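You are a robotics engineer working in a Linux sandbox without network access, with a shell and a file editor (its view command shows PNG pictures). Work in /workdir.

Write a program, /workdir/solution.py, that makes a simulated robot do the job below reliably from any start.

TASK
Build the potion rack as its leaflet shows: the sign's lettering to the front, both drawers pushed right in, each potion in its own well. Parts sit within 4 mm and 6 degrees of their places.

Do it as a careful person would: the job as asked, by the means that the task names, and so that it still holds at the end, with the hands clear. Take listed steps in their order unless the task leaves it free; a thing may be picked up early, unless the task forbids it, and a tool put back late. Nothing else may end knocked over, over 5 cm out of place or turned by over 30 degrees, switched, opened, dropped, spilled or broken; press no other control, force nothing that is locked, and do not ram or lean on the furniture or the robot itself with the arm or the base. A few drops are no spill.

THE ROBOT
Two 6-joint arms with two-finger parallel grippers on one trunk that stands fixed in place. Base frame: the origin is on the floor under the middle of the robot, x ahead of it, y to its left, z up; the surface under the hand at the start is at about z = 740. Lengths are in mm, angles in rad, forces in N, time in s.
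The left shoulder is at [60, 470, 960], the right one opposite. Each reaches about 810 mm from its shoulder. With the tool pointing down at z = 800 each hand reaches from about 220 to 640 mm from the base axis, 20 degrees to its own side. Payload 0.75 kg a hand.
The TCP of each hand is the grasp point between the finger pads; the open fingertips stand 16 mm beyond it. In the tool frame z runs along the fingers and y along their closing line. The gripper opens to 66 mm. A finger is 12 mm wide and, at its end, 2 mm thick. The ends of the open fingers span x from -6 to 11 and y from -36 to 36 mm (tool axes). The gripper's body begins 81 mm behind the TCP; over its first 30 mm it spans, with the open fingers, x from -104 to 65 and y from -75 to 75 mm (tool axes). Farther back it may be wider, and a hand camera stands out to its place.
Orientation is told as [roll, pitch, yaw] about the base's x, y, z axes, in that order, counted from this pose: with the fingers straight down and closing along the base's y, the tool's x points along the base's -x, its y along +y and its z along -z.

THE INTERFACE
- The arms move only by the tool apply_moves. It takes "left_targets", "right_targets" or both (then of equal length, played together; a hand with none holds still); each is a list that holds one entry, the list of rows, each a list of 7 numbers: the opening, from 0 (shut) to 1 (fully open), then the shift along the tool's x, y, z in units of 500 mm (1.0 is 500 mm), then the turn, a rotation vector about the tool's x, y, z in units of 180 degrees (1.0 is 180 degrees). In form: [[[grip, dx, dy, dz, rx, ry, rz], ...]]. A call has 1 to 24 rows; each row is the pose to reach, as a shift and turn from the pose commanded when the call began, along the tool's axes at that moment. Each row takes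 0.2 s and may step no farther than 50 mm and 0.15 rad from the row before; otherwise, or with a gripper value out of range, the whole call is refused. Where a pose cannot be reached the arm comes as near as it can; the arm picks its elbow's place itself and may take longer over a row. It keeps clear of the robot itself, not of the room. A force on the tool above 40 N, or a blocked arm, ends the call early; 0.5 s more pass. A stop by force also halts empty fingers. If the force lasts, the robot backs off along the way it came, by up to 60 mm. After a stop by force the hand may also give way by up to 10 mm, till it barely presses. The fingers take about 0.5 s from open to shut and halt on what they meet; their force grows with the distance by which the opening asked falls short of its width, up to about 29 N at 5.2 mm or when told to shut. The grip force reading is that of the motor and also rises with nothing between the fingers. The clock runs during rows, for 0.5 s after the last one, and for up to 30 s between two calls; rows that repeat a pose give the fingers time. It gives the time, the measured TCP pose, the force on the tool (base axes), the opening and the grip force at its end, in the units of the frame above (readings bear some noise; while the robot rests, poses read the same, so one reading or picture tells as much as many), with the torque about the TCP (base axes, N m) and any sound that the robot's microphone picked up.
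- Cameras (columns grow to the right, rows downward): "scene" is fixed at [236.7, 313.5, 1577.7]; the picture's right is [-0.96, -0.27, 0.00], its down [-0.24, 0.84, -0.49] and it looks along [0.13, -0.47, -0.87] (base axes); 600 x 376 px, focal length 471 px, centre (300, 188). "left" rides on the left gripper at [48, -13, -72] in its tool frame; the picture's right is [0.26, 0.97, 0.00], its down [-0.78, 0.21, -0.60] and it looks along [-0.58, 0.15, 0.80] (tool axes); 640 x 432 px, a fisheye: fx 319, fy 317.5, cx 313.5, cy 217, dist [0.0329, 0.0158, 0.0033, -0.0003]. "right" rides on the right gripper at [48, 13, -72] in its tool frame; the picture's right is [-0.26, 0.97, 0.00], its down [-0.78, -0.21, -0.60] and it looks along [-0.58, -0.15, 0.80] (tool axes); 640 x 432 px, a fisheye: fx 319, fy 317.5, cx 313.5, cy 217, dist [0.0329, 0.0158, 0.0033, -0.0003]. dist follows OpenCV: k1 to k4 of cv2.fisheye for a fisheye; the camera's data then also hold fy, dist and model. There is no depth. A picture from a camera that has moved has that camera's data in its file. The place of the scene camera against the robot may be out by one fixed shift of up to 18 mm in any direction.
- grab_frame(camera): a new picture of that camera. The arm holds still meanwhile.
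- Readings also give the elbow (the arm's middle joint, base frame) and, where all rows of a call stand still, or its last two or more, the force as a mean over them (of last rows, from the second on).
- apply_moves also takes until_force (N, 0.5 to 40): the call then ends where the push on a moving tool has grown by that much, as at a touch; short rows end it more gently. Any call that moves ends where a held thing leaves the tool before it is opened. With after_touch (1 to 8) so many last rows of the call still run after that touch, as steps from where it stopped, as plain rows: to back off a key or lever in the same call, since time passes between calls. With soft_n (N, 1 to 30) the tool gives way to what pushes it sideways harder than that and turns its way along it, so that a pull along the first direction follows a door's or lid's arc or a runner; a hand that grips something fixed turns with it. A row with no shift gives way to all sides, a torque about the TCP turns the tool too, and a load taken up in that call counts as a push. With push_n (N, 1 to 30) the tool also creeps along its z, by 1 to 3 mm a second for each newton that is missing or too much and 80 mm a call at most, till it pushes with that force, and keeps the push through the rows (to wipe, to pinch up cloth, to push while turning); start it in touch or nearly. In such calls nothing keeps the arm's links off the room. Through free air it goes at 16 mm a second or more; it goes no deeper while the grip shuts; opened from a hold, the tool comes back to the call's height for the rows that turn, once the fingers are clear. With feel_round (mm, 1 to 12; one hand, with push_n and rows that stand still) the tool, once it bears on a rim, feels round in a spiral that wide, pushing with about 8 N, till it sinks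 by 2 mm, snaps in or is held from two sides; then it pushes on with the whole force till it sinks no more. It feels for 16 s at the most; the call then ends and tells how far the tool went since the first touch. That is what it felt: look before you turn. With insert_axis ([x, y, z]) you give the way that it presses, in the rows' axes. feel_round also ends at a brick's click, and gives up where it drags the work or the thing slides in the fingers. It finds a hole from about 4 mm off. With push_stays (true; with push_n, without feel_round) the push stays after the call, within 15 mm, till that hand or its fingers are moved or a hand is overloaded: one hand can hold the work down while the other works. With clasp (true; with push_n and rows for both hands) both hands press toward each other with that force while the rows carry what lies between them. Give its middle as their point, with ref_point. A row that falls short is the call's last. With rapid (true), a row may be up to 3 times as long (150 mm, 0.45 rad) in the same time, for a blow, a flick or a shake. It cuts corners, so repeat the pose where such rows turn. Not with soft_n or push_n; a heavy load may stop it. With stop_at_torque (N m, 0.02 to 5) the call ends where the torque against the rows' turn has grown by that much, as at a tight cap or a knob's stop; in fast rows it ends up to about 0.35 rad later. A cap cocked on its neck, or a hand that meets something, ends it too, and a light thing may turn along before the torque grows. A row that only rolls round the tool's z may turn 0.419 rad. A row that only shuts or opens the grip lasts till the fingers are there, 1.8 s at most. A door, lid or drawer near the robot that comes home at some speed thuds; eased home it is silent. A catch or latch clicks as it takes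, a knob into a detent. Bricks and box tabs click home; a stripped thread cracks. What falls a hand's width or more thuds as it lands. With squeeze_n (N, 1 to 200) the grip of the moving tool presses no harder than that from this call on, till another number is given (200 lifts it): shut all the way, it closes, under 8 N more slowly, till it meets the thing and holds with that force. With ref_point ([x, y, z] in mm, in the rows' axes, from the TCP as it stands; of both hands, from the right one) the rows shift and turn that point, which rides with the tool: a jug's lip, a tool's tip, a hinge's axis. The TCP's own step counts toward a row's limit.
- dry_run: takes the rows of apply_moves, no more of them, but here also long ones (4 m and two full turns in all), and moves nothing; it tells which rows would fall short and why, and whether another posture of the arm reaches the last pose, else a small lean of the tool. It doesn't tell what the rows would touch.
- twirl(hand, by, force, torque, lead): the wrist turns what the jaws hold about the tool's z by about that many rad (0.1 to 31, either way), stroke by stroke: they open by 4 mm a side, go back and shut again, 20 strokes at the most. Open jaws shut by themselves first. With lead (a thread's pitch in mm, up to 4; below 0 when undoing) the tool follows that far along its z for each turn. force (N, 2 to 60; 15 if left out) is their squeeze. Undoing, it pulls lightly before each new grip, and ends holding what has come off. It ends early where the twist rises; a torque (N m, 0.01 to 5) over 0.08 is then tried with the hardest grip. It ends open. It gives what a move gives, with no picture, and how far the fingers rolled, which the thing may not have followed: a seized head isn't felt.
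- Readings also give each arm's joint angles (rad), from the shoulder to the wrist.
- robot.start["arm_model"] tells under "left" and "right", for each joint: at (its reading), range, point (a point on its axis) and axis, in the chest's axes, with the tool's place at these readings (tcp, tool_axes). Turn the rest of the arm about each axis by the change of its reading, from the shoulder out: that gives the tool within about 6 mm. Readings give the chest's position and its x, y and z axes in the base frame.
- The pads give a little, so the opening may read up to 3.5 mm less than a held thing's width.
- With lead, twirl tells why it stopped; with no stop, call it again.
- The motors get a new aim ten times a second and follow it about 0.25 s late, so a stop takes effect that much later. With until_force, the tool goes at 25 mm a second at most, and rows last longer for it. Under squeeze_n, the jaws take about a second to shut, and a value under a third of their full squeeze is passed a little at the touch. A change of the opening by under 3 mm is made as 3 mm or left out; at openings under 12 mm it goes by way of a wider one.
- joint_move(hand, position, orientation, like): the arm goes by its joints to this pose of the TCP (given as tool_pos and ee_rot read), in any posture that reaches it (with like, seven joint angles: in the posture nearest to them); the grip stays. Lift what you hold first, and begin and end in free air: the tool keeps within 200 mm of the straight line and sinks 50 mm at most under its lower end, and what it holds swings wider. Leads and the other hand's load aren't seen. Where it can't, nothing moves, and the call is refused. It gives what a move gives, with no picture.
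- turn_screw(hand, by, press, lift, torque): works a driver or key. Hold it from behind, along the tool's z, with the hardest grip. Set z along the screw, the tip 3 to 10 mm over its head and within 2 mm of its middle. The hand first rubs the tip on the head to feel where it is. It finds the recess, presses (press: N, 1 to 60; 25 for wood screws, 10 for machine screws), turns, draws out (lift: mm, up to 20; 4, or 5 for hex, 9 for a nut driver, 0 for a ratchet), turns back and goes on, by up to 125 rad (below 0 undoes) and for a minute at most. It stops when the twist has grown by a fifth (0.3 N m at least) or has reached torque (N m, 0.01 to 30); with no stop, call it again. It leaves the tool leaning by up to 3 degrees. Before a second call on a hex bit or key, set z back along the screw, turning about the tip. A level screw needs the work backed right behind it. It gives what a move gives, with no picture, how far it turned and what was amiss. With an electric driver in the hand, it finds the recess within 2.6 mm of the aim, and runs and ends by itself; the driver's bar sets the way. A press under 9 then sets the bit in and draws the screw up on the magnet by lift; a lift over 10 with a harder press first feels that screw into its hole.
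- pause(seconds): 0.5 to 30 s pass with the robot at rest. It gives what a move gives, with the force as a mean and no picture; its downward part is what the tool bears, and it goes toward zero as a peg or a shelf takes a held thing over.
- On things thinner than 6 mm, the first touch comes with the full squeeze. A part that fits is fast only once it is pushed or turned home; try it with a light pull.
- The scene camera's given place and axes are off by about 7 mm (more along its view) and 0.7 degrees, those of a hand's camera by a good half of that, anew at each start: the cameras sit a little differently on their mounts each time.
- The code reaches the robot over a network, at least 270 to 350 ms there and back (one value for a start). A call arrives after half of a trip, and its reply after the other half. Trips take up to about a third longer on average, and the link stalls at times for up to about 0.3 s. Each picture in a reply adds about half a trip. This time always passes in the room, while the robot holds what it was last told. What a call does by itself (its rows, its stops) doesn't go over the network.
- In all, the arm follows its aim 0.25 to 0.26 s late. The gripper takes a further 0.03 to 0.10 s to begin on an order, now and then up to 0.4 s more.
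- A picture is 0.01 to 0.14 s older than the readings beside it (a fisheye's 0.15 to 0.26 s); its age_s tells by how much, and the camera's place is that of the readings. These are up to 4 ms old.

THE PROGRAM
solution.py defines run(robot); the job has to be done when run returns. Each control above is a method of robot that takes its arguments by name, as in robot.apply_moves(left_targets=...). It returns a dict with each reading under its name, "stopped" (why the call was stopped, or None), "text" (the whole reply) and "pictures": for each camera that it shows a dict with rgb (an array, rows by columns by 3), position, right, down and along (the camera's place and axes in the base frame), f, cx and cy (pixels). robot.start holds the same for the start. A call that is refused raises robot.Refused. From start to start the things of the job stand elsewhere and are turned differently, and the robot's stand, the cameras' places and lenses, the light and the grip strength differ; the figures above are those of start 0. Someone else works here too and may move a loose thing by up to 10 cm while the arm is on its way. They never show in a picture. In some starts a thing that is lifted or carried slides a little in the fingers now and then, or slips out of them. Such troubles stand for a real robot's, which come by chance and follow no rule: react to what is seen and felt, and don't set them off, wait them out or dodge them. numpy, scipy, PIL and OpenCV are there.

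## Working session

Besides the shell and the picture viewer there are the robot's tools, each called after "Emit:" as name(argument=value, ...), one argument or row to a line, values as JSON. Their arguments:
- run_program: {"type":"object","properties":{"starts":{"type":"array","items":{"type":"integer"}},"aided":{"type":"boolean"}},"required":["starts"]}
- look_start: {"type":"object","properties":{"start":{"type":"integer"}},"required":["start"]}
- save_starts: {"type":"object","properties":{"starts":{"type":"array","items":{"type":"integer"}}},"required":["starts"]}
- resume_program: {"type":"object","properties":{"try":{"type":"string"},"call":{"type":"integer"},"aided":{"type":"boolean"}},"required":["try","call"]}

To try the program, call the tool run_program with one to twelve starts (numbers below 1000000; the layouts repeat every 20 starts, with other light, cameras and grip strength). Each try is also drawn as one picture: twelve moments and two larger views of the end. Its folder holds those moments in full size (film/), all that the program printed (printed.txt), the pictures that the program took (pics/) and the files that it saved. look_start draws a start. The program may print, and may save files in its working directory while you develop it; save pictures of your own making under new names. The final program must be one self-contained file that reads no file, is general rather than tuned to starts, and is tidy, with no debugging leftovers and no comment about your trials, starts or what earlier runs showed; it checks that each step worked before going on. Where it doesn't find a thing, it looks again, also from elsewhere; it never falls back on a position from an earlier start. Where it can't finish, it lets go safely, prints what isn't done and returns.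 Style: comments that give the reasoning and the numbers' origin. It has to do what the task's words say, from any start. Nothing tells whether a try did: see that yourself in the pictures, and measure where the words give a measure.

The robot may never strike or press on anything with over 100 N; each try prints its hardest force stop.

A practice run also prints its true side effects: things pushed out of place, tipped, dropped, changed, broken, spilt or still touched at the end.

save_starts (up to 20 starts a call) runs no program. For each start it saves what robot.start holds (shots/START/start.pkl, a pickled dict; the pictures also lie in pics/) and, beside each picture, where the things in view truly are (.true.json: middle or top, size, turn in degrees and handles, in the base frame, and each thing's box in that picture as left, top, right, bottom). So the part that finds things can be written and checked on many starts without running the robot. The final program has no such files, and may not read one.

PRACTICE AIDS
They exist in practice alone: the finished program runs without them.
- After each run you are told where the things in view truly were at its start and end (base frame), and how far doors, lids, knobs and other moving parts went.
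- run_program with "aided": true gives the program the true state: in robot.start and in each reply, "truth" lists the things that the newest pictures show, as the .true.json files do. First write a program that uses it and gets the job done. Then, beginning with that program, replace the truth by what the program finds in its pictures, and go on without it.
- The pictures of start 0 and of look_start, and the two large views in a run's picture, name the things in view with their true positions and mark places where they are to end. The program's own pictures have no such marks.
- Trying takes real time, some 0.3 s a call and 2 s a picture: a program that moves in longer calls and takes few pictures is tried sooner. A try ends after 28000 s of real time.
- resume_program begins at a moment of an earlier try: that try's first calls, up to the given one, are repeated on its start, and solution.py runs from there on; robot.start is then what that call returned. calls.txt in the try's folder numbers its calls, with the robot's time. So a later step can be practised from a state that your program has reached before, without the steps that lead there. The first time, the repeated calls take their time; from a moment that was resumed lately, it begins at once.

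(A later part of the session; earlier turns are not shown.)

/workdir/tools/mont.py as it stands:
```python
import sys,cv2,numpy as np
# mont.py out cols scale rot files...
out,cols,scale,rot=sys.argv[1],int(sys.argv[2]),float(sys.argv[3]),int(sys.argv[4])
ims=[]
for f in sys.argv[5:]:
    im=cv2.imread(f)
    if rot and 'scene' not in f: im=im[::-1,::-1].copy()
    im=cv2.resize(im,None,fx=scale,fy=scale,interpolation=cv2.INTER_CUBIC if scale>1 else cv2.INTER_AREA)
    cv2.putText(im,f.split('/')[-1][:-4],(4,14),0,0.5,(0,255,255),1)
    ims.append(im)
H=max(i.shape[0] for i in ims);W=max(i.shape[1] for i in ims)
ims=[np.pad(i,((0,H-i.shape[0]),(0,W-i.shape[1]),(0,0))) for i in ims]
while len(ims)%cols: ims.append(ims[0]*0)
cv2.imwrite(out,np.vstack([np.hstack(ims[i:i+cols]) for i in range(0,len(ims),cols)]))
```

View /workdir/runs/047_start516/film.png

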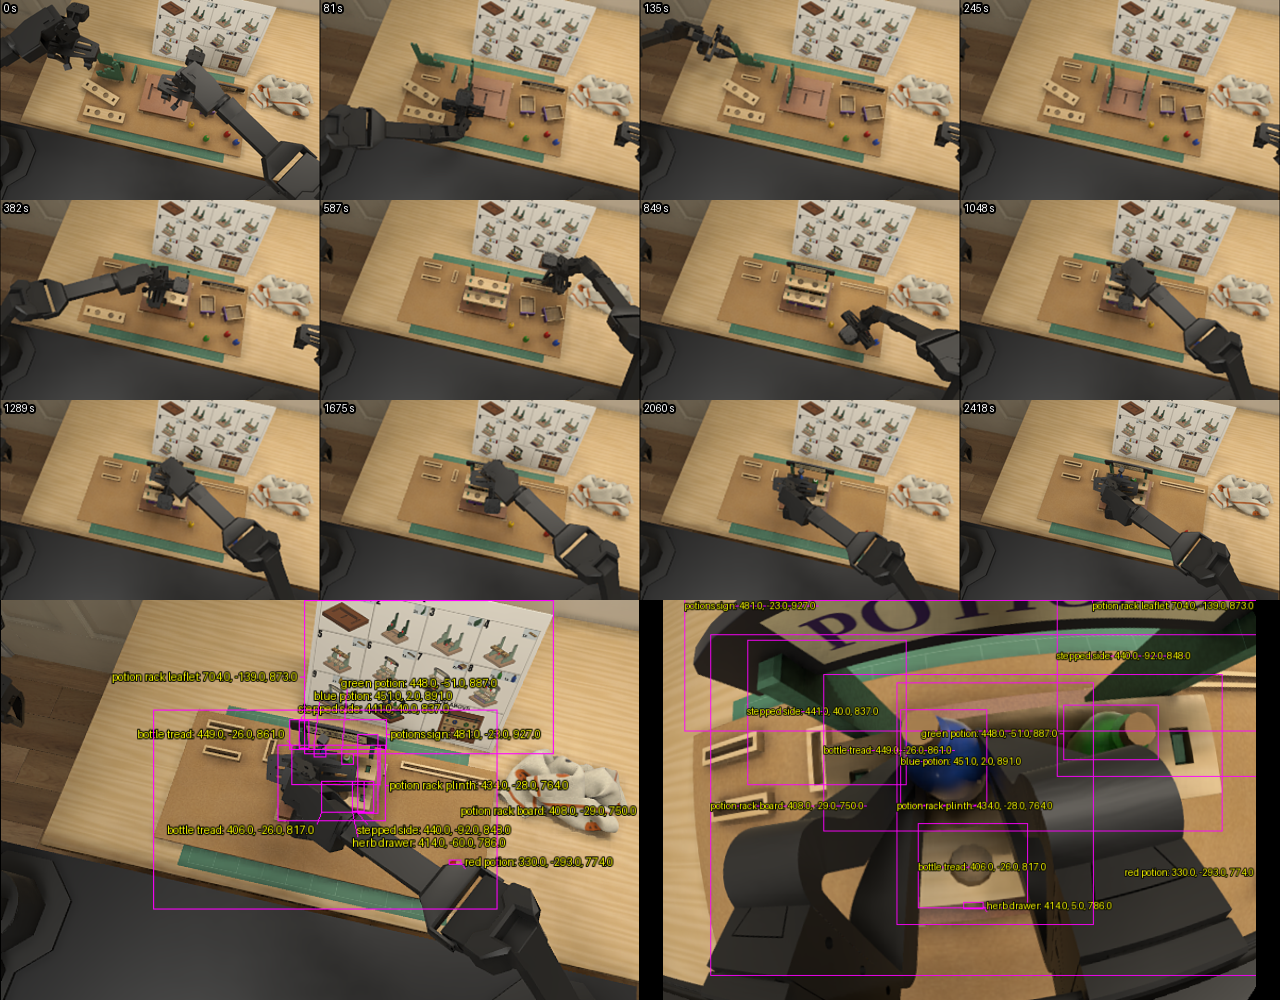

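```bash
cd /workdir; cat tools/replay.py; cat exp/dev.py | head -150; ls runs/047_start516/pics | head -5; head -5 runs/047_start516/calls.txt | cut -c1-200
```

```text
"""Offline access to a dev run: state(run, call) -> bench at the last checkpoint; pic(run, call) -> (arm name, picture)."""
from off import *
import builtins,re,sys
builtins.CLASSES=globals()
def calls(run,pre,ext): return sorted(int(re.search(pre+r'(\d+)',f).group(1)) for f in glob.glob(f'{run}/{pre}*.{ext}'))
def load(path,robot=None):
    class Up(pickle.Unpickler):
        def persistent_load(s,p): return robot if p[0]=='robot' else {**SHAPES,**FINGER_SHAPES}[p[1]]
    return Up(open(path,'rb')).load()
def state(run,call):
    n=max(c for c in calls(run,'state','pkl') if c<=call)
    return load(f'{run}/state{n}.pkl')[0]
def pic(run,call):
    fs=sorted((f for f in glob.glob(run+'/pics/*.png') if '/000_' not in f),key=lambda f:int(f.split('/')[-1].split('_')[0]));k=[int(l.split()[0]) for l in open(run+'/calls.txt') if 'grab_frame' in l].index(call)
    p=json.load(open(fs[k][:-3]+'json'));p['rgb']=cv2.imread(fs[k])[...,::-1].copy()
    return ('left' if 'left' in os.path.basename(fs[k]) else 'right'),p
def draw(view,edges=None,scale=1.5,flip=True):
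    im=cv2.resize(np.clip(view.rgb[...,::-1],0,255).astype('u1'),None,fx=scale,fy=scale,interpolation=cv2.INTER_CUBIC)
    if edges is not None and len(edges.owner):
        off=edges.offsets();pl,w,_=edges.match(off,0.8)
        for p,ww in zip(edges.pixels+off[:,None]*edges.across,w):
            cv2.circle(im,tuple(((p+.5)*scale*16-8).astype(int)),16 if scale<2.5 else 28,(255,255,0) if ww>0.45 else (255,0,255),-1,cv2.LINE_AA,4)
    return im[::-1,::-1].copy() if flip else im
def grid(ims,cols,path):
    ims=list(ims);H=max(i.shape[0] for i in ims);W=max(i.shape[1] for i in ims)
    ims=[np.pad(i,((0,H-i.shape[0]),(0,W-i.shape[1]),(0,0))) for i in ims]
    while len(ims)%cols: ims.append(ims[0]*0)
    cv2.imwrite(path,np.vstack([np.hstack(ims[i:i+cols]) for i in range(0,len(ims),cols)]))
import pickle, time, traceback, builtins, sys, os
np.set_printoptions(precision=1,suppress=True,linewidth=200)
LOG=open('log.txt','w')
def log(*a): builtins.print(*a,file=LOG,flush=True)
def print(*a): builtins.print(f'[{DEV["calls"]}]',*a);log(f'[{DEV["calls"]}] !!',*a)
def P(x,y,z,r=0,p=0,w=0): return shift(x,y,z)@turn(EZ,w)@turn(EY,p)@turn(EX,r)@pose(axes=FINGERS_DOWN)
def tw(T): t=to_twist(T);return np.r_[t[:3],t[3:]/DEG]
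def overlay(view,edges,scale=1.5):
    im=cv2.resize(np.clip(view.rgb[...,::-1],0,255).astype('u1'),None,fx=scale,fy=scale,interpolation=cv2.INTER_CUBIC)
    if edges is not None and len(edges.owner):
        off=edges.offsets();pl,w,_=edges.match(off,0.8)
        for p,ww in zip(edges.pixels+off[:,None]*edges.across,w):
            cv2.circle(im,tuple(((p+.5)*scale*16-8).astype(int)),16,(255,255,0) if ww>0.45 else (255,0,255),-1,cv2.LINE_AA,4)
    return im[::-1,::-1].copy() if view.bend is not None else im
CAP=1500
DEV=dict(t0=time.time(),n=0,calls=0,truth=None,fit=None,P=None,seen={})
KIND={'stepped side':'side','drawer divider':'divider','bottle tread':'tread','herb drawer':'drawer','potions sign':'sign'}
def truthpose(t): return shift(t['centre'][0],t['centre'][1],t['foot_top_z'][0])@turn(EZ,t['yaw']+90)
def _truth(T):
    DEV['truth']=T
    for t in T:
        if t['name']=='potion rack plinth': DEV['P']=truthpose(t)
class Spy:
    def __init__(s,robot): s.robot=robot;s.start=robot.start;s.Refused=robot.Refused;_truth(robot.start.get('truth') or [])
    def __getattr__(s,name):
        def call(**k):
            try: r=getattr(s.robot,name)(**k)
            except s.Refused as e: print('REFUSED',name,e);raise
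            DEV['calls']+=1;DEV['reply']=r
            if DEV['calls']>CAP or time.time()-DEV['t0']>2400: raise RuntimeError('CAP')
            if r.get('truth'): _truth(r['truth'])
            if 'out of reach' in r.get('text',''): log('   SHORT',[l for l in r['text'].split('\n') if 'out of reach' in l])
            if r.get('stopped'): log('   STOPPED',DEV['calls'],r['stopped'])
            for l in r.get('text','').split('\n'):
                if 'sound' in l.lower() or 'heard' in l.lower(): log('   SOUND',DEV['calls'],l)
            return r
        return call
def after(cls,name,fn):
    old=getattr(cls,name)
    def new(self,*a,**k):
        r=old(self,*a,**k);fn(self,r,*a,**k);return r
    setattr(cls,name,new)
def announce(name,fn):
    old=globals()[name]
    def new(*a,**k):
        log(f'[{DEV["calls"]}] {name}',fn(*a,**k));return old(*a,**k)
    globals()[name]=new
def _note(self,r,reply):
    self.force=np.array(reply[self.name+'_wrist_force'])
    q=np.delete(reply[self.name+'_joint angles'],2)
    if np.abs(q-self.q).max()>0.05: print('POSTURE DIFFERS',q.tolist(),self.q.round(3).tolist())
after(Arm,'note',_note)
_keep=Bench.keep
def keep(self,arm,fit):
    DEV['fit']=fit
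    for e in fit.edges: cv2.imwrite(f'fit{DEV["calls"]:04d}.jpg',overlay(e.view,e),[cv2.IMWRITE_JPEG_QUALITY,85])
    DEV['before']=arm.error.true_pose(arm.q);DEV['raw']={p:p.pose for p in self.parts};_keep(self,arm,fit)
Bench.keep=keep
def terr(b,part):
    T=[t for t in DEV['truth'] or [] if KIND.get(t['name'],t['name'])==part.name]
    if not T or DEV['P'] is None: return ''
    c=apply(DEV['P']@inv(b.plinth.pose)@part.pose,part.shape.middle);t=min(T,key=lambda t:np.linalg.norm(t['centre']-c));return f' err{c-t["centre"]}'
def _look(self,ok,arm,part=None,picture=None):
    f=DEV['fit'];S=lambda *p:'%d,%.2f'%f.support(*p)
    s=f'   look{DEV["calls"]} {arm.name[0]} marks={S(*self.landmarks)} hand{tw(inv(DEV["before"])@arm.hand.pose)}'
    if part:
        s+=f' {part.name}={S(part)}'
        if part.parent is arm.hand: s+=f' w={arm.width} slid{np.array(apart(arm.grasp.tool,inv(part.local)))}'
        s+=f' at{tw(inv(self.plinth.pose)@part.pose)}'+terr(self,part)
    log(s,*[f'{p.name}:{S(p)}' for p in self.parts if p is not part and f.misses(p,0.5,15)],*['DOUBT:'+p.name for p in self.parts if p.doubtful])
after(Bench,'look',_look)
after(Seating,'lean',lambda self,r,*a,**k:log(f'      lean{DEV["calls"]} cmd{self.command} now{self.displacement} F{self.arm.force} depth {self.depth(self.displacement):.1f}'))
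after(Seating,'run',lambda self,r:(log if r else print)('    seating',self.place.title,'->',r,self.displacement))
_sweep=Seating.sweep
def sweep(self,*a): log('    sweep',a,self.displacement);return _sweep(self,*a)
Seating.sweep=sweep
def desc(h,where=None):
    g=h.grasp;s=f"{h.arm.name[0].upper()} {h.flaw:.1f} p{g.pinch.round()}"
    if where is not None:
        T=where@h.twin@g.tool;s+=f" z{(T[:3,2]*10).round()} cam{(T[:3,0]*10).round()} str{h.arm.kinematics.stretch(T):.0f}"
    return s.replace('. ',' ').replace('.]',']').replace('  ',' ')
announce('pick_up',lambda b,p,h:f'{p.name} {desc(h,p.pose)}')
announce('seat',lambda b,p,h,pl:f'{pl.title} {desc(h,pl.pose)} pivot{h.way.pivot} entry{h.way.entry}')
announce('hand_over',lambda b,p,g,t,m:f'{p.name} {m[:3,3]} {desc(t,m)}')
announce('put_down',lambda b,a,s:tw(s))
announce('push_drawer',lambda b,d,pl:pl.title)
announce('find_missing',lambda b,v=():[p.name for p in b.missing])
announce('settle_in',lambda p,pl:f'{pl.title} {tw(inv(pl.plinth.pose@pl.local)@p.pose)}')
announce('awkward_pickup',lambda b,p,*a:p.name)
announce('drag_clear',lambda b,p:p.name)
announce('lay_aside',lambda b,a:a.held.name)
announce('inspect',lambda b,pl:'')
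announce('find_in_hand',lambda b,a:a.held.name)
_refit=refit
def refit(part,views,bodies,doubt,strays,count):
    t=time.time();a=part.pose;r=_refit(part,views,bodies,doubt,strays,count)
    if count>4: log(f'   refit {part.name} {len(views)} views %d,%.2f moved{tw(inv(a)@part.pose)}{terr(DEV["bench"],part)} {time.time()-t:.0f}s'%r)
    return r
after(Bench,'view',lambda self,r,*a,**k:DEV.update(bench=self))
_seek=seek
def seek(b,s,p,*a):
    t=time.time();r=_seek(b,s,p,*a);log(f'   seek {p.name} {a} {r} {tw(inv(b.plinth.pose)@p.pose) if r else ""}{terr(b,p) if r else ""} {time.time()-t:.0f}s');return r
seek.__name__='seek'
_sits=sits
def sits(p,pl):
    r=_sits(p,pl);o=tw(inv(pl.plinth.pose@pl.local)@p.pose)
    if np.abs(o[:3]).max()<15: log('   sits',pl.title,r,o)
    return r
after(Fit,'run',lambda self,r,**k:DEV.update(last=self))
class Pk(pickle.Pickler):
    def persistent_id(s,o):
        if isinstance(o,(Spy,View)): return ('robot',0)
        if isinstance(o,Shape):
            for k,v in {**SHAPES,**FINGER_SHAPES}.items():
                if v is o: return ('shape',k)
    def reducer_override(s,o):
        if isinstance(o,type) and o.__module__==Bench.__module__ and o.__name__ in globals(): return eval,('__import__("builtins").CLASSES["%s"]'%o.__name__,)
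        return NotImplemented
builtins.CLASSES=globals()
def checkpoint(b):
    with open(f'state{DEV["calls"]}.pkl','wb') as f: Pk(f).dump((b,DEV['calls'],DEV['P']))
def restore(robot,path):
    class Up(pickle.Unpickler):
        def persistent_load(s,p): return robot if p[0]=='robot' else {**SHAPES,**FINGER_SHAPES}[p[1]]
    b,DEV['calls'],DEV['P']=Up(open(path,'rb')).load()
    b.astray=getattr(b,'astray',False);b.vain_efforts=0
    steps=leaflet_steps(b.plinth);places={p.title:p for s in steps for p in s}
    for p in b.parts:
        if p.place: p.place=places[p.place.title];p.place.part=p
    return b,steps
_stock=take_stock
def take_stock(b):
    if DEV.get('ck')!=DEV['calls']: checkpoint(b);DEV['ck']=DEV['calls'];log('== checkpoint',DEV['calls'])
    return _stock(b)
RESUME=None
_run=run
def run(robot):
    global Bench,leaflet_steps,find_rack,find_missing
    t0=time.time();robot=Spy(robot)
    try:
        if RESUME:
            b,steps=restore(robot,RESUME);fm=find_missing
            find_rack=lambda b:'skip';find_missing=lambda b,v=():None if v=='skip' else fm(b,v)
            HOOK(b,steps) if 'HOOK' in globals() else None
            try: build(b,steps)
            except (Stuck,Mishap) as e: print('giving up',e)
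            withdraw(b)
        else: _run(robot)
    except Exception as e: print('CAP' if str(e)=='CAP' else traceback.format_exc()[-900:])
    print('real %.0f s'%(time.time()-t0))
000_left.json
000_left.png
000_right.json
000_right.png
000_scene.json
1 2.5 s joint_move
2 7.6 s apply_moves
3 8.7 s joint_move
4 11.2 s apply_moves
5 11.5 s grab_frame
```

```bash
cd /workdir; awk '/^\[451\] seat/{f=1} f{print; n++} n>=75{exit}' runs/047_start516/log.txt | cut -c1-210
```

```text
[451] seat green potion R 2.5 p[ 0 0 21] z[ 3  0 -10] cam[10 1 3] str534 pivot[7.8 7.8 0. ] entry[-1.6 -1.6  7.  -4.9  4.9  0. ]
   look455 r marks=242,0.86 hand[ 4.3 -5.6 -3.  -0.2 -0.2 -0.1] green potion=45,0.86 w=20.6 slid[2.4 0.9] at[ 17.8 -26.5 131.7  -5.8   5.    0.3] err[ 0.9 -0.9 -0.5]
   look457 r marks=221,0.88 hand[ 0.2 -0.3 -0.  -0.1 -0.  -0. ] green potion=56,0.73 w=20.6 slid[2.5 0.9] at[ 12.4 -30.7 112.9  -5.6   5.4  -0.6] err[ 0.8 -0.3 -0.4]
      lean461 cmd[-1.6 -1.6  7.  -4.9  4.9  0. ] now[-2.3 -0.6  7.5 -5.   4.7  0.3] F[-0.2 -0.3  7.6] depth -0.5
    sweep (array([0.7, 0.7, 0. ]), 2.5, np.float64(4.0)) [-2.3 -0.6  7.5 -5.   4.7  0.3]
      lean462 cmd[-0.7 -0.7  7.  -4.9  4.9  0. ] now[-2.3 -0.6  7.5 -5.1  4.6  0.3] F[-2.9 -3.   7.5] depth -0.5
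      lean463 cmd[ 0.2  0.2  7.  -4.9  4.9  0. ] now[-2.  -0.1  7.5 -5.1  4.6  0.3] F[-4.1 -5.5  7.6] depth -0.5
      lean464 cmd[ 1.   1.   7.  -4.9  4.9  0. ] now[-1.5  0.9  7.5 -5.1  4.7  0.3] F[-5.  -4.9  7.2] depth -0.5
      lean465 cmd[ 1.9  1.9  7.  -4.9  4.9  0. ] now[-1.1  1.5  7.5 -5.1  4.6  0.3] F[-5.1 -4.8  7.8] depth -0.5
      lean466 cmd[ 2.8  2.8  7.  -4.9  4.9  0. ] now[-0.3  3.6  7.6 -5.1  4.6  0.3] F[-5.2 -4.9  8.4] depth -0.6
      lean467 cmd[ 3.6  3.6  7.  -4.9  4.9  0. ] now[ 0.5  4.4  7.6 -5.1  4.6  0.3] F[-6.2 -5.   9.1] depth -0.6
      lean468 cmd[ 3.6  3.6  7.  -4.9  4.9  0. ] now[ 0.6  4.6  7.7 -5.1  4.6  0.3] F[-3.9 -4.6  7.6] depth -0.7
   look469 r marks=234,0.87 hand[-0.6  0.4  0.2  0.1 -0.  -0.1] green potion=51,0.83 w=20.6 slid[2.6 0.9] at[ 15.3 -24.3 112.1  -5.2   4.9   0.3] err[-0.5 -1.1 -1.1]
[470] !!     seating green potion -> False [-1.7 -0.1 24.8 -5.2  4.7  0.5]
   look472 r marks=277,0.91 hand[ 0.1 -0.2 -0.2 -0.1 -0.   0.1] green potion=44,0.84 w=20.6 slid[2.4 1.4] at[ 12.4 -28.1 127.1  -5.4   4.7  -0.5] err[ 0.4 -0.7 -0.1]
   look474 r marks=248,0.90 hand[ 0.4 -0.2 -0.2  0.1 -0.   0.1] green potion=54,0.84 w=20.6 slid[2.8 0.4] at[ 12.2 -29.3 115.6  -4.4   6.4   1.2] err[-1.  -0.4 -0.7]
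      lean477 cmd[-1.6 -1.6  7.  -4.9  4.9  0. ] now[-0.9 -0.9  6.7 -4.8  4.7 -0.2] F[1.5 0.4 5.7] depth 0.3
    sweep (array([0.7, 0.7, 0. ]), 2.5, np.float64(4.0)) [-0.9 -0.9  6.7 -4.8  4.7 -0.2]
      lean478 cmd[-0.7 -0.7  6.7 -4.9  4.9  0. ] now[-0.9 -1.   6.5 -4.8  4.7 -0.2] F[-0.5 -0.7  9.2] depth 0.5
      lean479 cmd[ 0.2  0.2  6.5 -4.9  4.9  0. ] now[-0.7 -0.5  6.7 -4.8  4.7 -0.2] F[-5.9 -5.7  7.5] depth 0.3
      lean480 cmd[ 1.   1.   6.5 -4.9  4.9  0. ] now[-0.7  0.9  6.9 -4.8  4.7 -0.1] F[-6.3 -4.8  7.2] depth 0.1
      lean481 cmd[ 1.9  1.9  6.5 -4.9  4.9  0. ] now[-0.7  2.6  6.9 -4.8  4.6  0. ] F[-4.9 -5.4  6.4] depth 0.1
      lean482 cmd[ 2.7  2.7  6.5 -4.9  4.9  0. ] now[-0.2  3.3  7.1 -4.8  4.7  0. ] F[-6.6 -5.7  7.5] depth -0.1
      lean483 cmd[ 3.6  3.6  6.5 -4.9  4.9  0. ] now[ 0.4  4.   7.1 -5.   4.8  0.1] F[-7.8 -8.4  7.6] depth -0.1
      lean484 cmd[ 3.4  3.4  6.5 -4.9  4.9  0. ] now[ 0.5  4.2  7.1 -5.   4.8  0.1] F[-7.4 -6.4  8.4] depth -0.1
   look485 r marks=236,0.85 hand[-0.5  0.5  0.2  0.1  0.  -0.1] green potion=44,0.87 w=20.6 slid[2.7 0.4] at[ 16.  -24.1 111.7  -4.8   4.6   0.2] err[-1.  -0.  -1.5] side:22,0.50
[486] !!     seating green potion -> False [-2.2 -1.6 22.9 -5.1  4.7  0.4]
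   look488 r marks=310,0.90 hand[ 0.3 -0.4 -0.4 -0.1  0.   0. ] green potion=56,0.80 w=20.6 slid[2.8 0.7] at[ 13.2 -25.1 132.7  -5.9   4.4  -0.1] err[ 0.1  0.5 -0.5]
   look490 r marks=233,0.88 hand[ 0.1 -0.2 -0.1 -0.   0.   0.1] green potion=52,0.73 w=20.6 slid[2.9 0.8] at[ 12.8 -30.9 112.4  -5.4   5.3  -0.2] err[-0.9  0.5 -0.8]
      lean495 cmd[-1.6 -1.6  7.  -4.9  4.9  0. ] now[-1.6 -2.1  7.3 -5.1  4.6  0.2] F[-0.7 -2.5  6.6] depth -0.3
    sweep (array([0.7, 0.7, 0. ]), 2.5, np.float64(4.0)) [-1.6 -2.1  7.3 -5.1  4.6  0.2]
      lean496 cmd[-0.7 -0.7  7.  -4.9  4.9  0. ] now[-1.5 -1.8  7.3 -5.1  4.6  0.2] F[-3.5 -4.6  8. ] depth -0.3
      lean497 cmd[ 0.2  0.2  7.  -4.9  4.9  0. ] now[-1.5 -0.9  7.2 -5.3  4.7  0.2] F[-5.6 -4.7  8. ] depth -0.2
      lean498 cmd[ 1.   1.   7.  -4.9  4.9  0. ] now[-1.4 -0.4  7.2 -5.3  4.7  0.2] F[-6.4 -5.  10.2] depth -0.2
      lean499 cmd[ 1.9  1.9  7.  -4.9  4.9  0. ] now[-1.5  1.4  7.4 -5.3  4.7  0.3] F[-6.3 -5.2  9. ] depth -0.4
      lean500 cmd[ 2.7  2.7  7.  -4.9  4.9  0. ] now[-0.9  2.5  7.4 -5.3  4.8  0.3] F[-5.9 -5.2  9.9] depth -0.4
      lean501 cmd[ 3.6  3.6  7.  -4.9  4.9  0. ] now[-0.3  3.3  7.4 -5.3  4.8  0.3] F[-6.  -6.   9.4] depth -0.4
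      lean502 cmd[ 4.5  4.5  7.  -4.9  4.9  0. ] now[-0.2  3.5  7.4 -5.3  4.8  0.3] F[-6.5 -6.4  8.8] depth -0.4
      lean503 cmd[ 5.3  5.3  7.  -4.9  4.9  0. ] now[ 0.4  4.7  7.1 -5.6  5.   0.4] F[-7.9 -8.8 10. ] depth -0.1
      lean504 cmd[ 3.7  3.7  7.  -4.9  4.9  0. ] now[ 0.6  4.6  7.  -5.6  4.9  0.4] F[-2.1  0.  16.8] depth 0.0
   look505 r marks=246,0.82 hand[-0.3  0.8  0.2  0.1 -0.  -0.1] green potion=37,0.79 w=20.4 slid[2.9 0.7] at[ 16.  -24.2 111.6  -5.5   5.1   0.6] err[-0.8 -0.8 -0.6] side:16,0.30
[506] !!     seating green potion -> False [-1.7 -2.  27.5 -5.6  4.9  0.7]
   look508 r marks=255,0.87 hand[ 0.1 -0.5 -0.1 -0.1  0.   0.1] green potion=45,0.82 w=20.6 slid[2.7 1. ] at[ 11.5 -25.  124.6  -4.8   4.8  -0.2] err[-0.3  0.1 -0.6]
   look510 r marks=234,0.90 hand[ 0.1 -0.1  0.1 -0.  -0.1  0.1] green potion=55,0.75 w=20.6 slid[2.8 0.5] at[ 12.4 -30.9 114.6  -5.2   5.8  -0.4] err[-0.   0.4 -0.6]
      lean515 cmd[-1.6 -1.6  7.  -4.9  4.9  0. ] now[-2.4 -1.   7.1 -4.8  5.  -0.1] F[0.5 0.7 6. ] depth -0.1
    sweep (array([0.7, 0.7, 0. ]), 2.5, np.float64(4.0)) [-2.4 -1.   7.1 -4.8  5.  -0.1]
      lean516 cmd[-0.7 -0.7  7.  -4.9  4.9  0. ] now[-2.4 -1.1  7.2 -4.9  5.1 -0.1] F[-3.8 -3.6  3.7] depth -0.2
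      lean517 cmd[ 0.2  0.2  7.  -4.9  4.9  0. ] now[-1.8 -0.2  7.2 -5.   5.1 -0.2] F[-5.  -5.8  4.7] depth -0.2
      lean518 cmd[ 1.   1.   7.  -4.9  4.9  0. ] now[-1.   0.8  7.1 -4.9  5.1 -0.3] F[-4.8 -5.5  3.9] depth -0.1
      lean519 cmd[ 1.9  1.9  7.  -4.9  4.9  0. ] now[-0.3  1.4  7.3 -4.9  5.1 -0.2] F[-5.6 -5.5  5.3] depth -0.3
      lean520 cmd[ 2.7  2.7  7.  -4.9  4.9  0. ] now[ 0.3  2.4  7.1 -5.   5.2 -0.3] F[-5.2 -4.7  3.1] depth -0.1
      lean521 cmd[ 3.6  3.6  7.  -4.9  4.9  0. ] now[ 0.7  3.1  7.3 -4.9  5.2 -0.3] F[-6.4 -5.3  4.6] depth -0.3
      lean522 cmd[ 3.   3.   7.  -4.9  4.9  0. ] now[ 0.6  3.3  7.3 -4.9  5.2 -0.2] F[-5.3 -3.7  4. ] depth -0.3
   look523 r marks=253,0.86 hand[-0.3  0.2 -0.   0.1  0.  -0. ] green potion=38,0.79 w=20.6 slid[2.8 0.5] at[ 16.  -24.9 112.   -5.    5.3  -0. ] err[-0.7 -0.8 -1.2]
[524] !!     seating green potion -> False [-1.  -1.5 22.2 -5.2  5.5 -0.2]
[524] !! the green potion didn't go in
== checkpoint 524
   look526 r marks=275,0.91 hand[ 0.4 -0.3 -0.6  0.   0.  -0. ] green potion=45,0.78 w=20.6 slid[2.9 0.9] at[ 15.8 -25.8 128.7  -5.1   4.9   0. ] err[-0.1  0.5 -0.5]
[526] seat green potion R 2.5 p[ 0 0 21] z[ 3  0 -10] cam[10 1 3] str534 pivot[7.8 7.8 0. ] entry[-1.6 -1.6  7.  -4.9  4.9  0. ]
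   look529 r marks=302,0.92 hand[-0.3  0.2  0.4  0.  -0.   0.1] green potion=44,0.77 w=20.6 slid[2.8 1.1] at[ 14.  -30.9 131.8  -4.7   4.8  -0.2] err[ 0.1  0.1 -0.3]
   look531 r marks=244,0.90 hand[ 0.2 -0.2  0.1  0.  -0.  -0. ] green potion=54,0.83 w=20.6 slid[3.  0.7] at[ 12.4 -30.4 114.6  -4.6   6.3   0.2] err[-0.8 -0.4 -1.6]
      lean536 cmd[-1.6 -1.6  7.  -4.9  4.9  0. ] now[-2.2 -1.5  6.7 -4.9  4.9 -0.1] F[0.1 1.4 8. ] depth 0.3
    sweep (array([0.7, 0.7, 0. ]), 2.5, np.float64(4.0)) [-2.2 -1.5  6.7 -4.9  4.9 -0.1]
      lean537 cmd[-0.7 -0.7  6.7 -4.9  4.9  0. ] now[-2.1 -1.   6.6 -5.1  4.9 -0.3] F[-5.4 -5.1  6.9] depth 0.4
      lean538 cmd[ 0.2  0.2  6.6 -4.9  4.9  0. ] now[-2.   0.1  6.9 -5.   4.9 -0.1] F[-6.4 -4.2  8.3] depth 0.1
      lean539 cmd[ 1.   1.   6.6 -4.9  4.9  0. ] now[-2.   0.6  6.8 -5.   4.9 -0.1] F[-6.3 -4.4  7.5] depth 0.2
      lean540 cmd[ 1.9  1.9  6.6 -4.9  4.9  0. ] now[-1.1  1.6  6.6 -5.   4.9 -0.1] F[-5.6 -5.7  7.7] depth 0.4
      lean541 cmd[ 2.7  2.7  6.6 -4.9  4.9  0. ] now[-0.8  2.6  6.8 -5.1  4.9 -0. ] F[-7.4 -5.6  7.7] depth 0.2
      lean542 cmd[ 3.6  3.6  6.6 -4.9  4.9  0. ] now[ 0.7  3.9  6.6 -5.2  4.9 -0. ] F[-6.5 -7.1  8.3] depth 0.4
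      lean543 cmd[ 3.5  3.5  6.6 -4.9  4.9  0. ] now[ 0.7  4.1  6.6 -5.2  4.9 -0. ] F[-6.6 -5.3  8.3] depth 0.4
   look544 r marks=242,0.85 hand[-0.3  0.5 -0.   0.1 -0.  -0.1] green potion=44,0.85 w=20.6 slid[2.9 0.7] at[ 16.2 -24.4 111.4  -5.1   4.8   0.1] err[-0.7 -0.2 -1.8] side:27,0.41
[545] !!     seating green potion -> False [-0.8 -2.7 23.3 -5.3  4.8  0.1]
   look547 r marks=319,0.92 hand[ 0.1 -0.6 -0.3 -0.1  0.1  0.1] green potion=44,0.88 w=20.6 slid[3.  1.2] at[ 15.6 -24.8 133.5  -5.1   3.6   0.2] err[-0.8 -0.6 -0.6]
   look549 r marks=249,0.89 hand[ 0.3  0.1  0.2 -0.  -0.1 -0. ] green potion=52,0.77 w=20.6 slid[3.  0.5] at[ 13.3 -31.3 116.3  -5.3   5.9   0.1] err[-1.2  0.  -1. ]
      lean554 cmd[-1.6 -1.6  7.  -4.9  4.9  0. ] now[-1.4 -2.5  6.8 -4.9  4.9 -0.2] F[-1.  -2.2  4.5] depth 0.2
```

```bash
cd /workdir; ls runs/047_start516/pics | sed -n 100,106p; ./py tools/mont.py tmp/m.jpg 3 0.62 0 runs/047_start516/fit0424.jpg runs/047_start516/fit0429.jpg runs/047_start516/fit0451.jpg runs/047_start516/fit0457.jpg runs/047_start516/fit0469.jpg runs/047_start516/fit0505.jpg; grep -n "inspect\|refit\|sits" runs/047_start516/log.txt | sed -n 28,80p | cut -c1-170
```

```text
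1136_right.png
1140_right.json
1140_right.png
1147_right.json
1147_right.png
1152_right.json
1152_right.png
787:   sits green potion True [-0.6 -1.9  0.2 -1.8  1.  -5.4]
```

View /workdir/tmp/m.jpg

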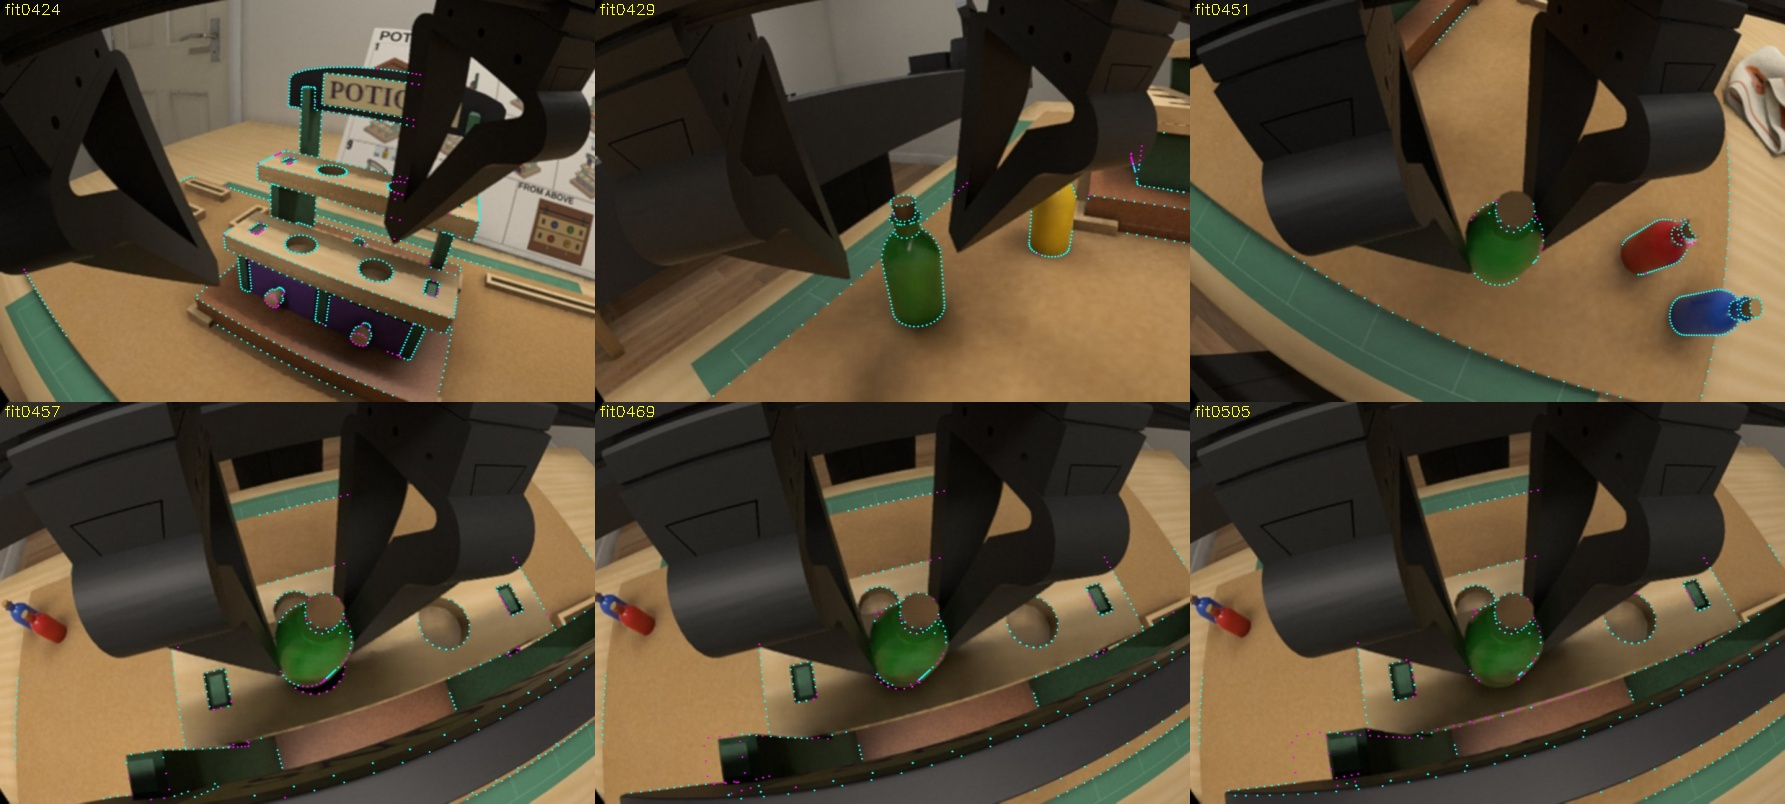

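```bash
cd /workdir; cat src/f_plan.py
```

```text
from e_bench import *

# ----------------------------------------------------------------------------
# Grasps, clearances and paths
# ----------------------------------------------------------------------------

PINCH = np.array([4.4, 0, 11])  # the middle of the patch with which the fingertips hold, in the tool's frame
FINGERTIPS = np.array([4.4, 0, 16])
FAR = 25.0  # gaps beyond this aren't worked out
ROOMY = 20.0  # twice what a moving hand strays from its path
JOINT_STEPS = np.array([0.05, 0.05, 0.07, 0.1, 0.1, 0.12])  # rad to a row, which is up to about 35 mm


def gap(shape, where, other, other_where):
    """The distance between two shapes; below 0 where they overlap."""
    relative, least = inv(other_where) @ where, FAR
    if np.linalg.norm(apply(relative, shape.middle) - other.middle) < shape.radius + other.radius + FAR:
        for a, b, a_in_b in (shape, other, relative), (other, shape, inv(relative)):
            points = apply(a_in_b, a.wires)
            points = points[((points > b.low - FAR) & (points < b.high + FAR)).all(1)]
            least = min(least, b.gaps(points).min(initial=FAR))
    return least


@functools.lru_cache(None)
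def hand_shape(hand_sign, opening):
    fingers = [moved(shift(y=side * opening / 2), solid) for side in (-1, 1) for solid in sum(finger_solids(side), [])]
    return Shape([], fingers + palm_solids(hand_sign))


class Grasp:
    """The tool's pose in a part's frame. flaw rates it for carrying, seating_flaw for fitting the part in."""

    def __init__(self, tool, width, flaw, seating_flaw):
        self.tool, self.width, self.flaw, self.seating_flaw = tool, width, flaw, seating_flaw
        self.pinch = apply(tool, PINCH)
        self.wide, self.loose = int(min(width + 18, OPENING)), int(min(width + 8, OPENING))

    def fits(self, width):
        """The pads give, so the opening reads up to 3.5 mm less than the part's width."""
        return max(self.width - 4, 0.6) < width < self.width + 2.5


# Where each kind of part can be pinched: the point, the closing line, the width, and the two flaws.
# Only one of the places that a part's symmetry makes alike is listed.
NEVER = np.inf
PINCHES = {
    "side": [((x, 0, z), EY, 8, flaw, seating) for x, z, flaw, seating in (
        (-42, 36, 0.8, 3), (-22, 38, 0.3, 0.2), (-4, 40, 0.1, 0), (0, 56, 0, 0.4), (2, 78, 0, 1.5), (20, 44, 0, 0.9),
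        (22, 81, 0, 2), (44, 40, 0.3, 3), (44, 70, 0.2, 4), (44, 105, 0.2, 8), (44, 138, 0.3, NEVER))]
    + [((44, y, z), EX, 24, 2 + abs(y) / 3, NEVER) for y in (-3, 0, 3) for z in (112, 135)]
    + [((-52, y, 32), EZ, 36, 3.5, NEVER) for y in (-3, 3)],
    "divider": [((x, 0, z), EY, 8, 0, seating) for x, z, seating in ((0, 32, 0), (-11, 32, 0.2), (-24, 34, 2.5))]
    + [((x, y, z), EZ, width, 3, NEVER) for x, z, width in ((-32, 31.5, 35), (-10, 24.5, 49)) for y in (-3, 3)]
    + [((0, y, 4), EX, 44, 3, NEVER) for y in (-3, 3)],
    "tread": [((0, y, 9), EX, 42, y / 100, y / 25) for y in (0, 10, 20, 35)]
    + [((0, 66, 9), EX, 42, 0.8, NEVER), ((0, 76, 7), EZ, 14, 1, NEVER), ((-12, 0, 7), EZ, 14, 1, 3),
       ((0, 50, 5), EX, 42, 1.5, NEVER)],
    "sign": [((0, y, z), EX, 6, abs(y) / 80, abs(y) / 60)
             for y, z in ((0, 27), (-24, 26), (24, 26), (-48, 25), (48, 25), (-72, 22), (72, 22))]
    + [((x, y, width / 2), EZ, width, 3 + abs(y) / 80, NEVER) for x in (-3.5, 3.5)
       for y, width in ((0, 40), (-42, 38), (42, 38), (-76, 33), (76, 33))],
    "drawer": [((-19, 0, 21), EY, 57, 0.2, 0), ((6, 0, 21), EY, 57, 0, 3)]
    + [((-27.5, y, 27), EX, 5, 0.5, 0.5) for y in (-15, 15)] + [((6, y, 23), EY, 3, 1, NEVER) for y in (-27, 27)]
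    + [((6, y, 15.5), EZ, 31, 2, NEVER) for y in (-25, 25)],
    "potion": [((0, 0, 21), EY, 22, 0, 0), ((0, 0, 44), EY, 9.4, 1, 2), ((0, 0, 25), EZ, 50, 3, NEVER)],
}
SYMMETRIES = {"divider": 2, "tread": 2, "potion": 24}  # turns about z that leave a part the same


def pinching(point, across, angles):
    """The tool's poses that shut on a point along a line, coming at it from these angles round that line."""
    for angle, sign in itertools.product(angles, (1, -1)):
        along = rot(across * angle * DEG) @ np.roll(across, 1)
        yield pose(point, np.column_stack([np.cross(sign * across, along), sign * across, along])) @ shift(*-PINCH)


def gets_round(shape, grasp, skew=np.eye(4)):
    """Whether the open hand clears the part, and both fingers meet it as they shut, even if the hand is 3 mm out."""
    def distance(hand, tool):
        return gap(hand, tool, shape, np.eye(4))

    tool = grasp.tool @ skew
    return (all(distance(FINGER_SHAPES[side], tool @ shift(x, side * (grasp.width / 2 - 3), -3)) < 0
                for side in (-1, 1) for x in (-3, 3))
            and distance(hand_shape(0, int(grasp.width + 3)), grasp.tool) > 0.3
            and all(distance(hand_shape(0, grasp.wide), tool @ shift(z=-back)) > 3.5 for back in (-3, 20, 45)))


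@functools.lru_cache(None)
def grasps_of(name):
    """All ways of coming at the pinches in which the hand clears the part itself."""
    # The upper tread goes in between the posts, where a few degrees count.
    angles = np.arange(0, 360, 7.5 if name == "tread" else 15)
    found = [Grasp(tool, width, *flaws) for point, across, width, *flaws in PINCHES[name.split()[-1]]
             for tool in pinching(point, across, angles)]
    found = [grasp for grasp in found if gets_round(SHAPES[name], grasp)]
    if name == "tread":
        # With one finger in a well, the hand stays in front of the posts and can lean, which gives more reach.
        found += [Grasp(tool, 11.5, 1.5, 2) for y in (-WELL_Y, WELL_Y)
                  for tool in pinching((-15.2, y, 13), EX, (250, 255, 270, 285, 290))]
    return found


def symmetries_of(name):
    count = SYMMETRIES.get(name.split()[-1], 1)
    return [turn(EZ, 360 * k / count) for k in range(count)]


def posture_flaw(arm, tools):
    """Rates the postures for a stack of tool poses; infinite where the arm can't work in them."""
    tools = shift(*-arm.error.state[12:15]) @ tools
    q = arm.kinematics.joints(tools) - arm.error.state[:6]
    stretch, wrist = arm.kinematics.stretch(tools), q[..., 4] / DEG
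    margin = np.minimum(q - arm.kinematics.limits[:, 0], arm.kinematics.limits[:, 1] - q).min(-1)
    # The arm is straight at 606 mm. A straight wrist is singular, and a folded one nears the forearm.
    flaw = (np.maximum(stretch - 555, 0) / 25) ** 2 + (np.maximum(45 - wrist, 0) / 12) ** 2
    flaw = flaw + (np.maximum(wrist - 92, 0) / 12) ** 2 + 0.1 * q[..., 3] ** 2 + 0.03 * q[..., 5] ** 2
    return np.where((stretch < 598) & (wrist > 22) & (wrist < 112) & (margin > 0.12), flaw, np.inf)


def crowding(arm, opening, tools, obstacles):
    """Rates how near the hand comes to the obstacles in these poses; infinite where it would touch."""
    shape, flaw = hand_shape(arm.kinematics.hand_sign, opening), 0.0
    for body in obstacles:
        where = body.pose
        least = min(gap(shape, tool, body.shape, where) for tool in tools)
        if least < 1:
            return np.inf
        # Within 3.5 mm the hand's error may make it graze, which is harmless on the board and the plinth.
        nearness = (max(12 - least, 0) / 5) ** 2 + 3 * max(3.5 - least, 0)
        flaw += nearness * (0.3 if body.name in ("board", "plinth") else 1)
    return flaw


def forearm_points(arm, q):
    points = arm.kinematics.frames(q + arm.error.state[:6])[0] + arm.error.state[12:15]
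    return np.linspace(points[2], points[3], 8)


def room_at(bench, arm, q):
    """The least gap between the arm, with what it holds, and all else."""
    tool, other = arm.error.true_pose(q), bench.other(arm)
    moving = [(hand_shape(arm.kinematics.hand_sign, int(max(arm.opening, arm.width))), tool)]
    if arm.held:
        moving.append((arm.held.shape, tool @ arm.held.local))
    obstacles = bench.obstacles(arm.held) + other.bodies
    least = min(gap(*mover, body.shape, body.pose) for mover in moving for body in obstacles)
    # A forearm is taken as 40 mm in radius.
    own, others = forearm_points(arm, q), forearm_points(other, other.q)
    least = min([least, np.linalg.norm(own[:, None] - others, axis=2).min() - 80]
                + [shape.gaps(apply(inv(where), others)).min() - 40 for shape, where in moving]
                + [body.shape.gaps(apply(inv(body.pose), own)).min() - 40 for body in obstacles])
    return least


def raised(arm, q, height):
    """The posture so much higher, drawn in toward the shoulder as far as the reach asks for."""
    tool = shift(z=height) @ arm.kinematics.tool(q)
    inward = unit((arm.kinematics.shoulder - apply(tool, (0, 0, -HAND))) * (1, 1, 0))
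    for _ in range(30):
        if arm.kinematics.stretch(tool) > 590:
            tool = shift(*8 * inward) @ tool
    return arm.kinematics.joints(tool)


def way_out(bench, arm, q):
    """The posture 35 mm on, in the direction that gives the most room; the same one if none gives more.

    Out of a long narrow, such as beside a post, it is twice as far.
    """
    def options(length):
        for rank, direction in enumerate(directions, 1):
            tools = np.array([shift(*share * length * direction) @ tool for share in (0.15, 0.35, 0.65, 1)])
            postures = arm.kinematics.joints(tools)
            rooms = [min(room_at(bench, arm, posture), ROOMY) for posture in postures]
            if arm.kinematics.stretch(tools).max() < 600 and min(rooms) > own - 1:
                yield sum(rooms) - rank, postures[-1], rooms[-1]

    tool, own = arm.kinematics.tool(q), min(room_at(bench, arm, q), ROOMY)
    back, best = -tool[:3, 2], (4 * own + 2, q, own)
    directions = (EZ, back, unit(EZ + back), unit(EZ - EX), -EX) if arm.held else (back, unit(EZ + back), EZ)
    for length, enough in (35, ROOMY), (70, 12):
        if best[2] < enough:
            best = best_rated([best, *options(length)])
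    return best[1]


def plan_path(bench, arm, goal):
    """Postures, one to a row, that lead to the goal posture: straight if there is room, else over the top."""
    def distance(a, b):
        mm, degrees = apart(arm.kinematics.tool(a), arm.kinematics.tool(b))
        return mm + 1.5 * degrees  # a degree moves the far end of a part by 1.5 mm

    def room(q, wanted, growth):
        """The room at a posture, or None if it is too little. Near the path's ends it need only grow from theirs."""
        needed = min(wanted, *(own - 1 + growth * distance(q, end) for end, own in ends))
        found = room_at(bench, arm, q) if q[4] > 0.25 else -np.inf
        return found if found >= needed else None

    def rows(corners, *needs):
        coarse = [start]
        for a, b in zip(corners, corners[1:]):
            coarse.extend(np.linspace(a, b, int(np.ceil(np.abs((b - a) / JOINT_STEPS).max())) + 1)[1:])
        rooms = {0: ends[0][1]}
        for k in 1 + random.permutation(len(coarse) - 1):
            rooms[k] = room(coarse[k], *needs)
            if rooms[k] is None:
                return None
        # The less room, the shorter the rows: the arm then strays less, and no corner slips between two checks.
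        path = []
        for k, (a, b) in enumerate(zip(coarse, coarse[1:])):
            least = min(rooms[k], rooms[k + 1])
            steps = np.linspace(a, b, int(distance(a, b) / max(1.2 * least, 8)) + 2 if least < FAR else 2)[1:]
            if any(room(q, *needs) is None for q in steps[:-1]):
                return None
            path.extend(steps)
        return path or [goal]

    random, start, limits = np.random.default_rng(0), arm.q, arm.kinematics.limits
    ends = [(q, room_at(bench, arm, q)) for q in (start, goal)]
    outs = [way_out(bench, arm, q) for q in (start, goal)]
    heights = sorted(itertools.product((0, 50, 110, 180), repeat=2), key=sum)
    needs = (ROOMY, 0.25, 0), (ROOMY, 0.25, 1), (14, 0.15, 0), (14, 0.1, 3), (8, 0.04, 3), (7, 0.01, 2)
    for wanted, growth, strays in needs:
        for rises, _ in itertools.product(heights, range(max(strays, 1))):
            first, last = (raised(arm, q, rise) if rise else q for q, rise in zip(outs, rises))
            stray = (first + last) / 2 + random.normal((0, -0.3, 0, 0, 0, 0), (0.25, 0.2, 0.25, 0.4, 0.3, 0.7))
            corners = np.array([start, outs[0], first, stray if strays else first, last, outs[1], goal])
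            if ((corners[2:] > limits[:, 0]) & (corners[2:] < limits[:, 1])).all():
                if path := rows(corners, wanted, growth):
                    return path
    return None
```

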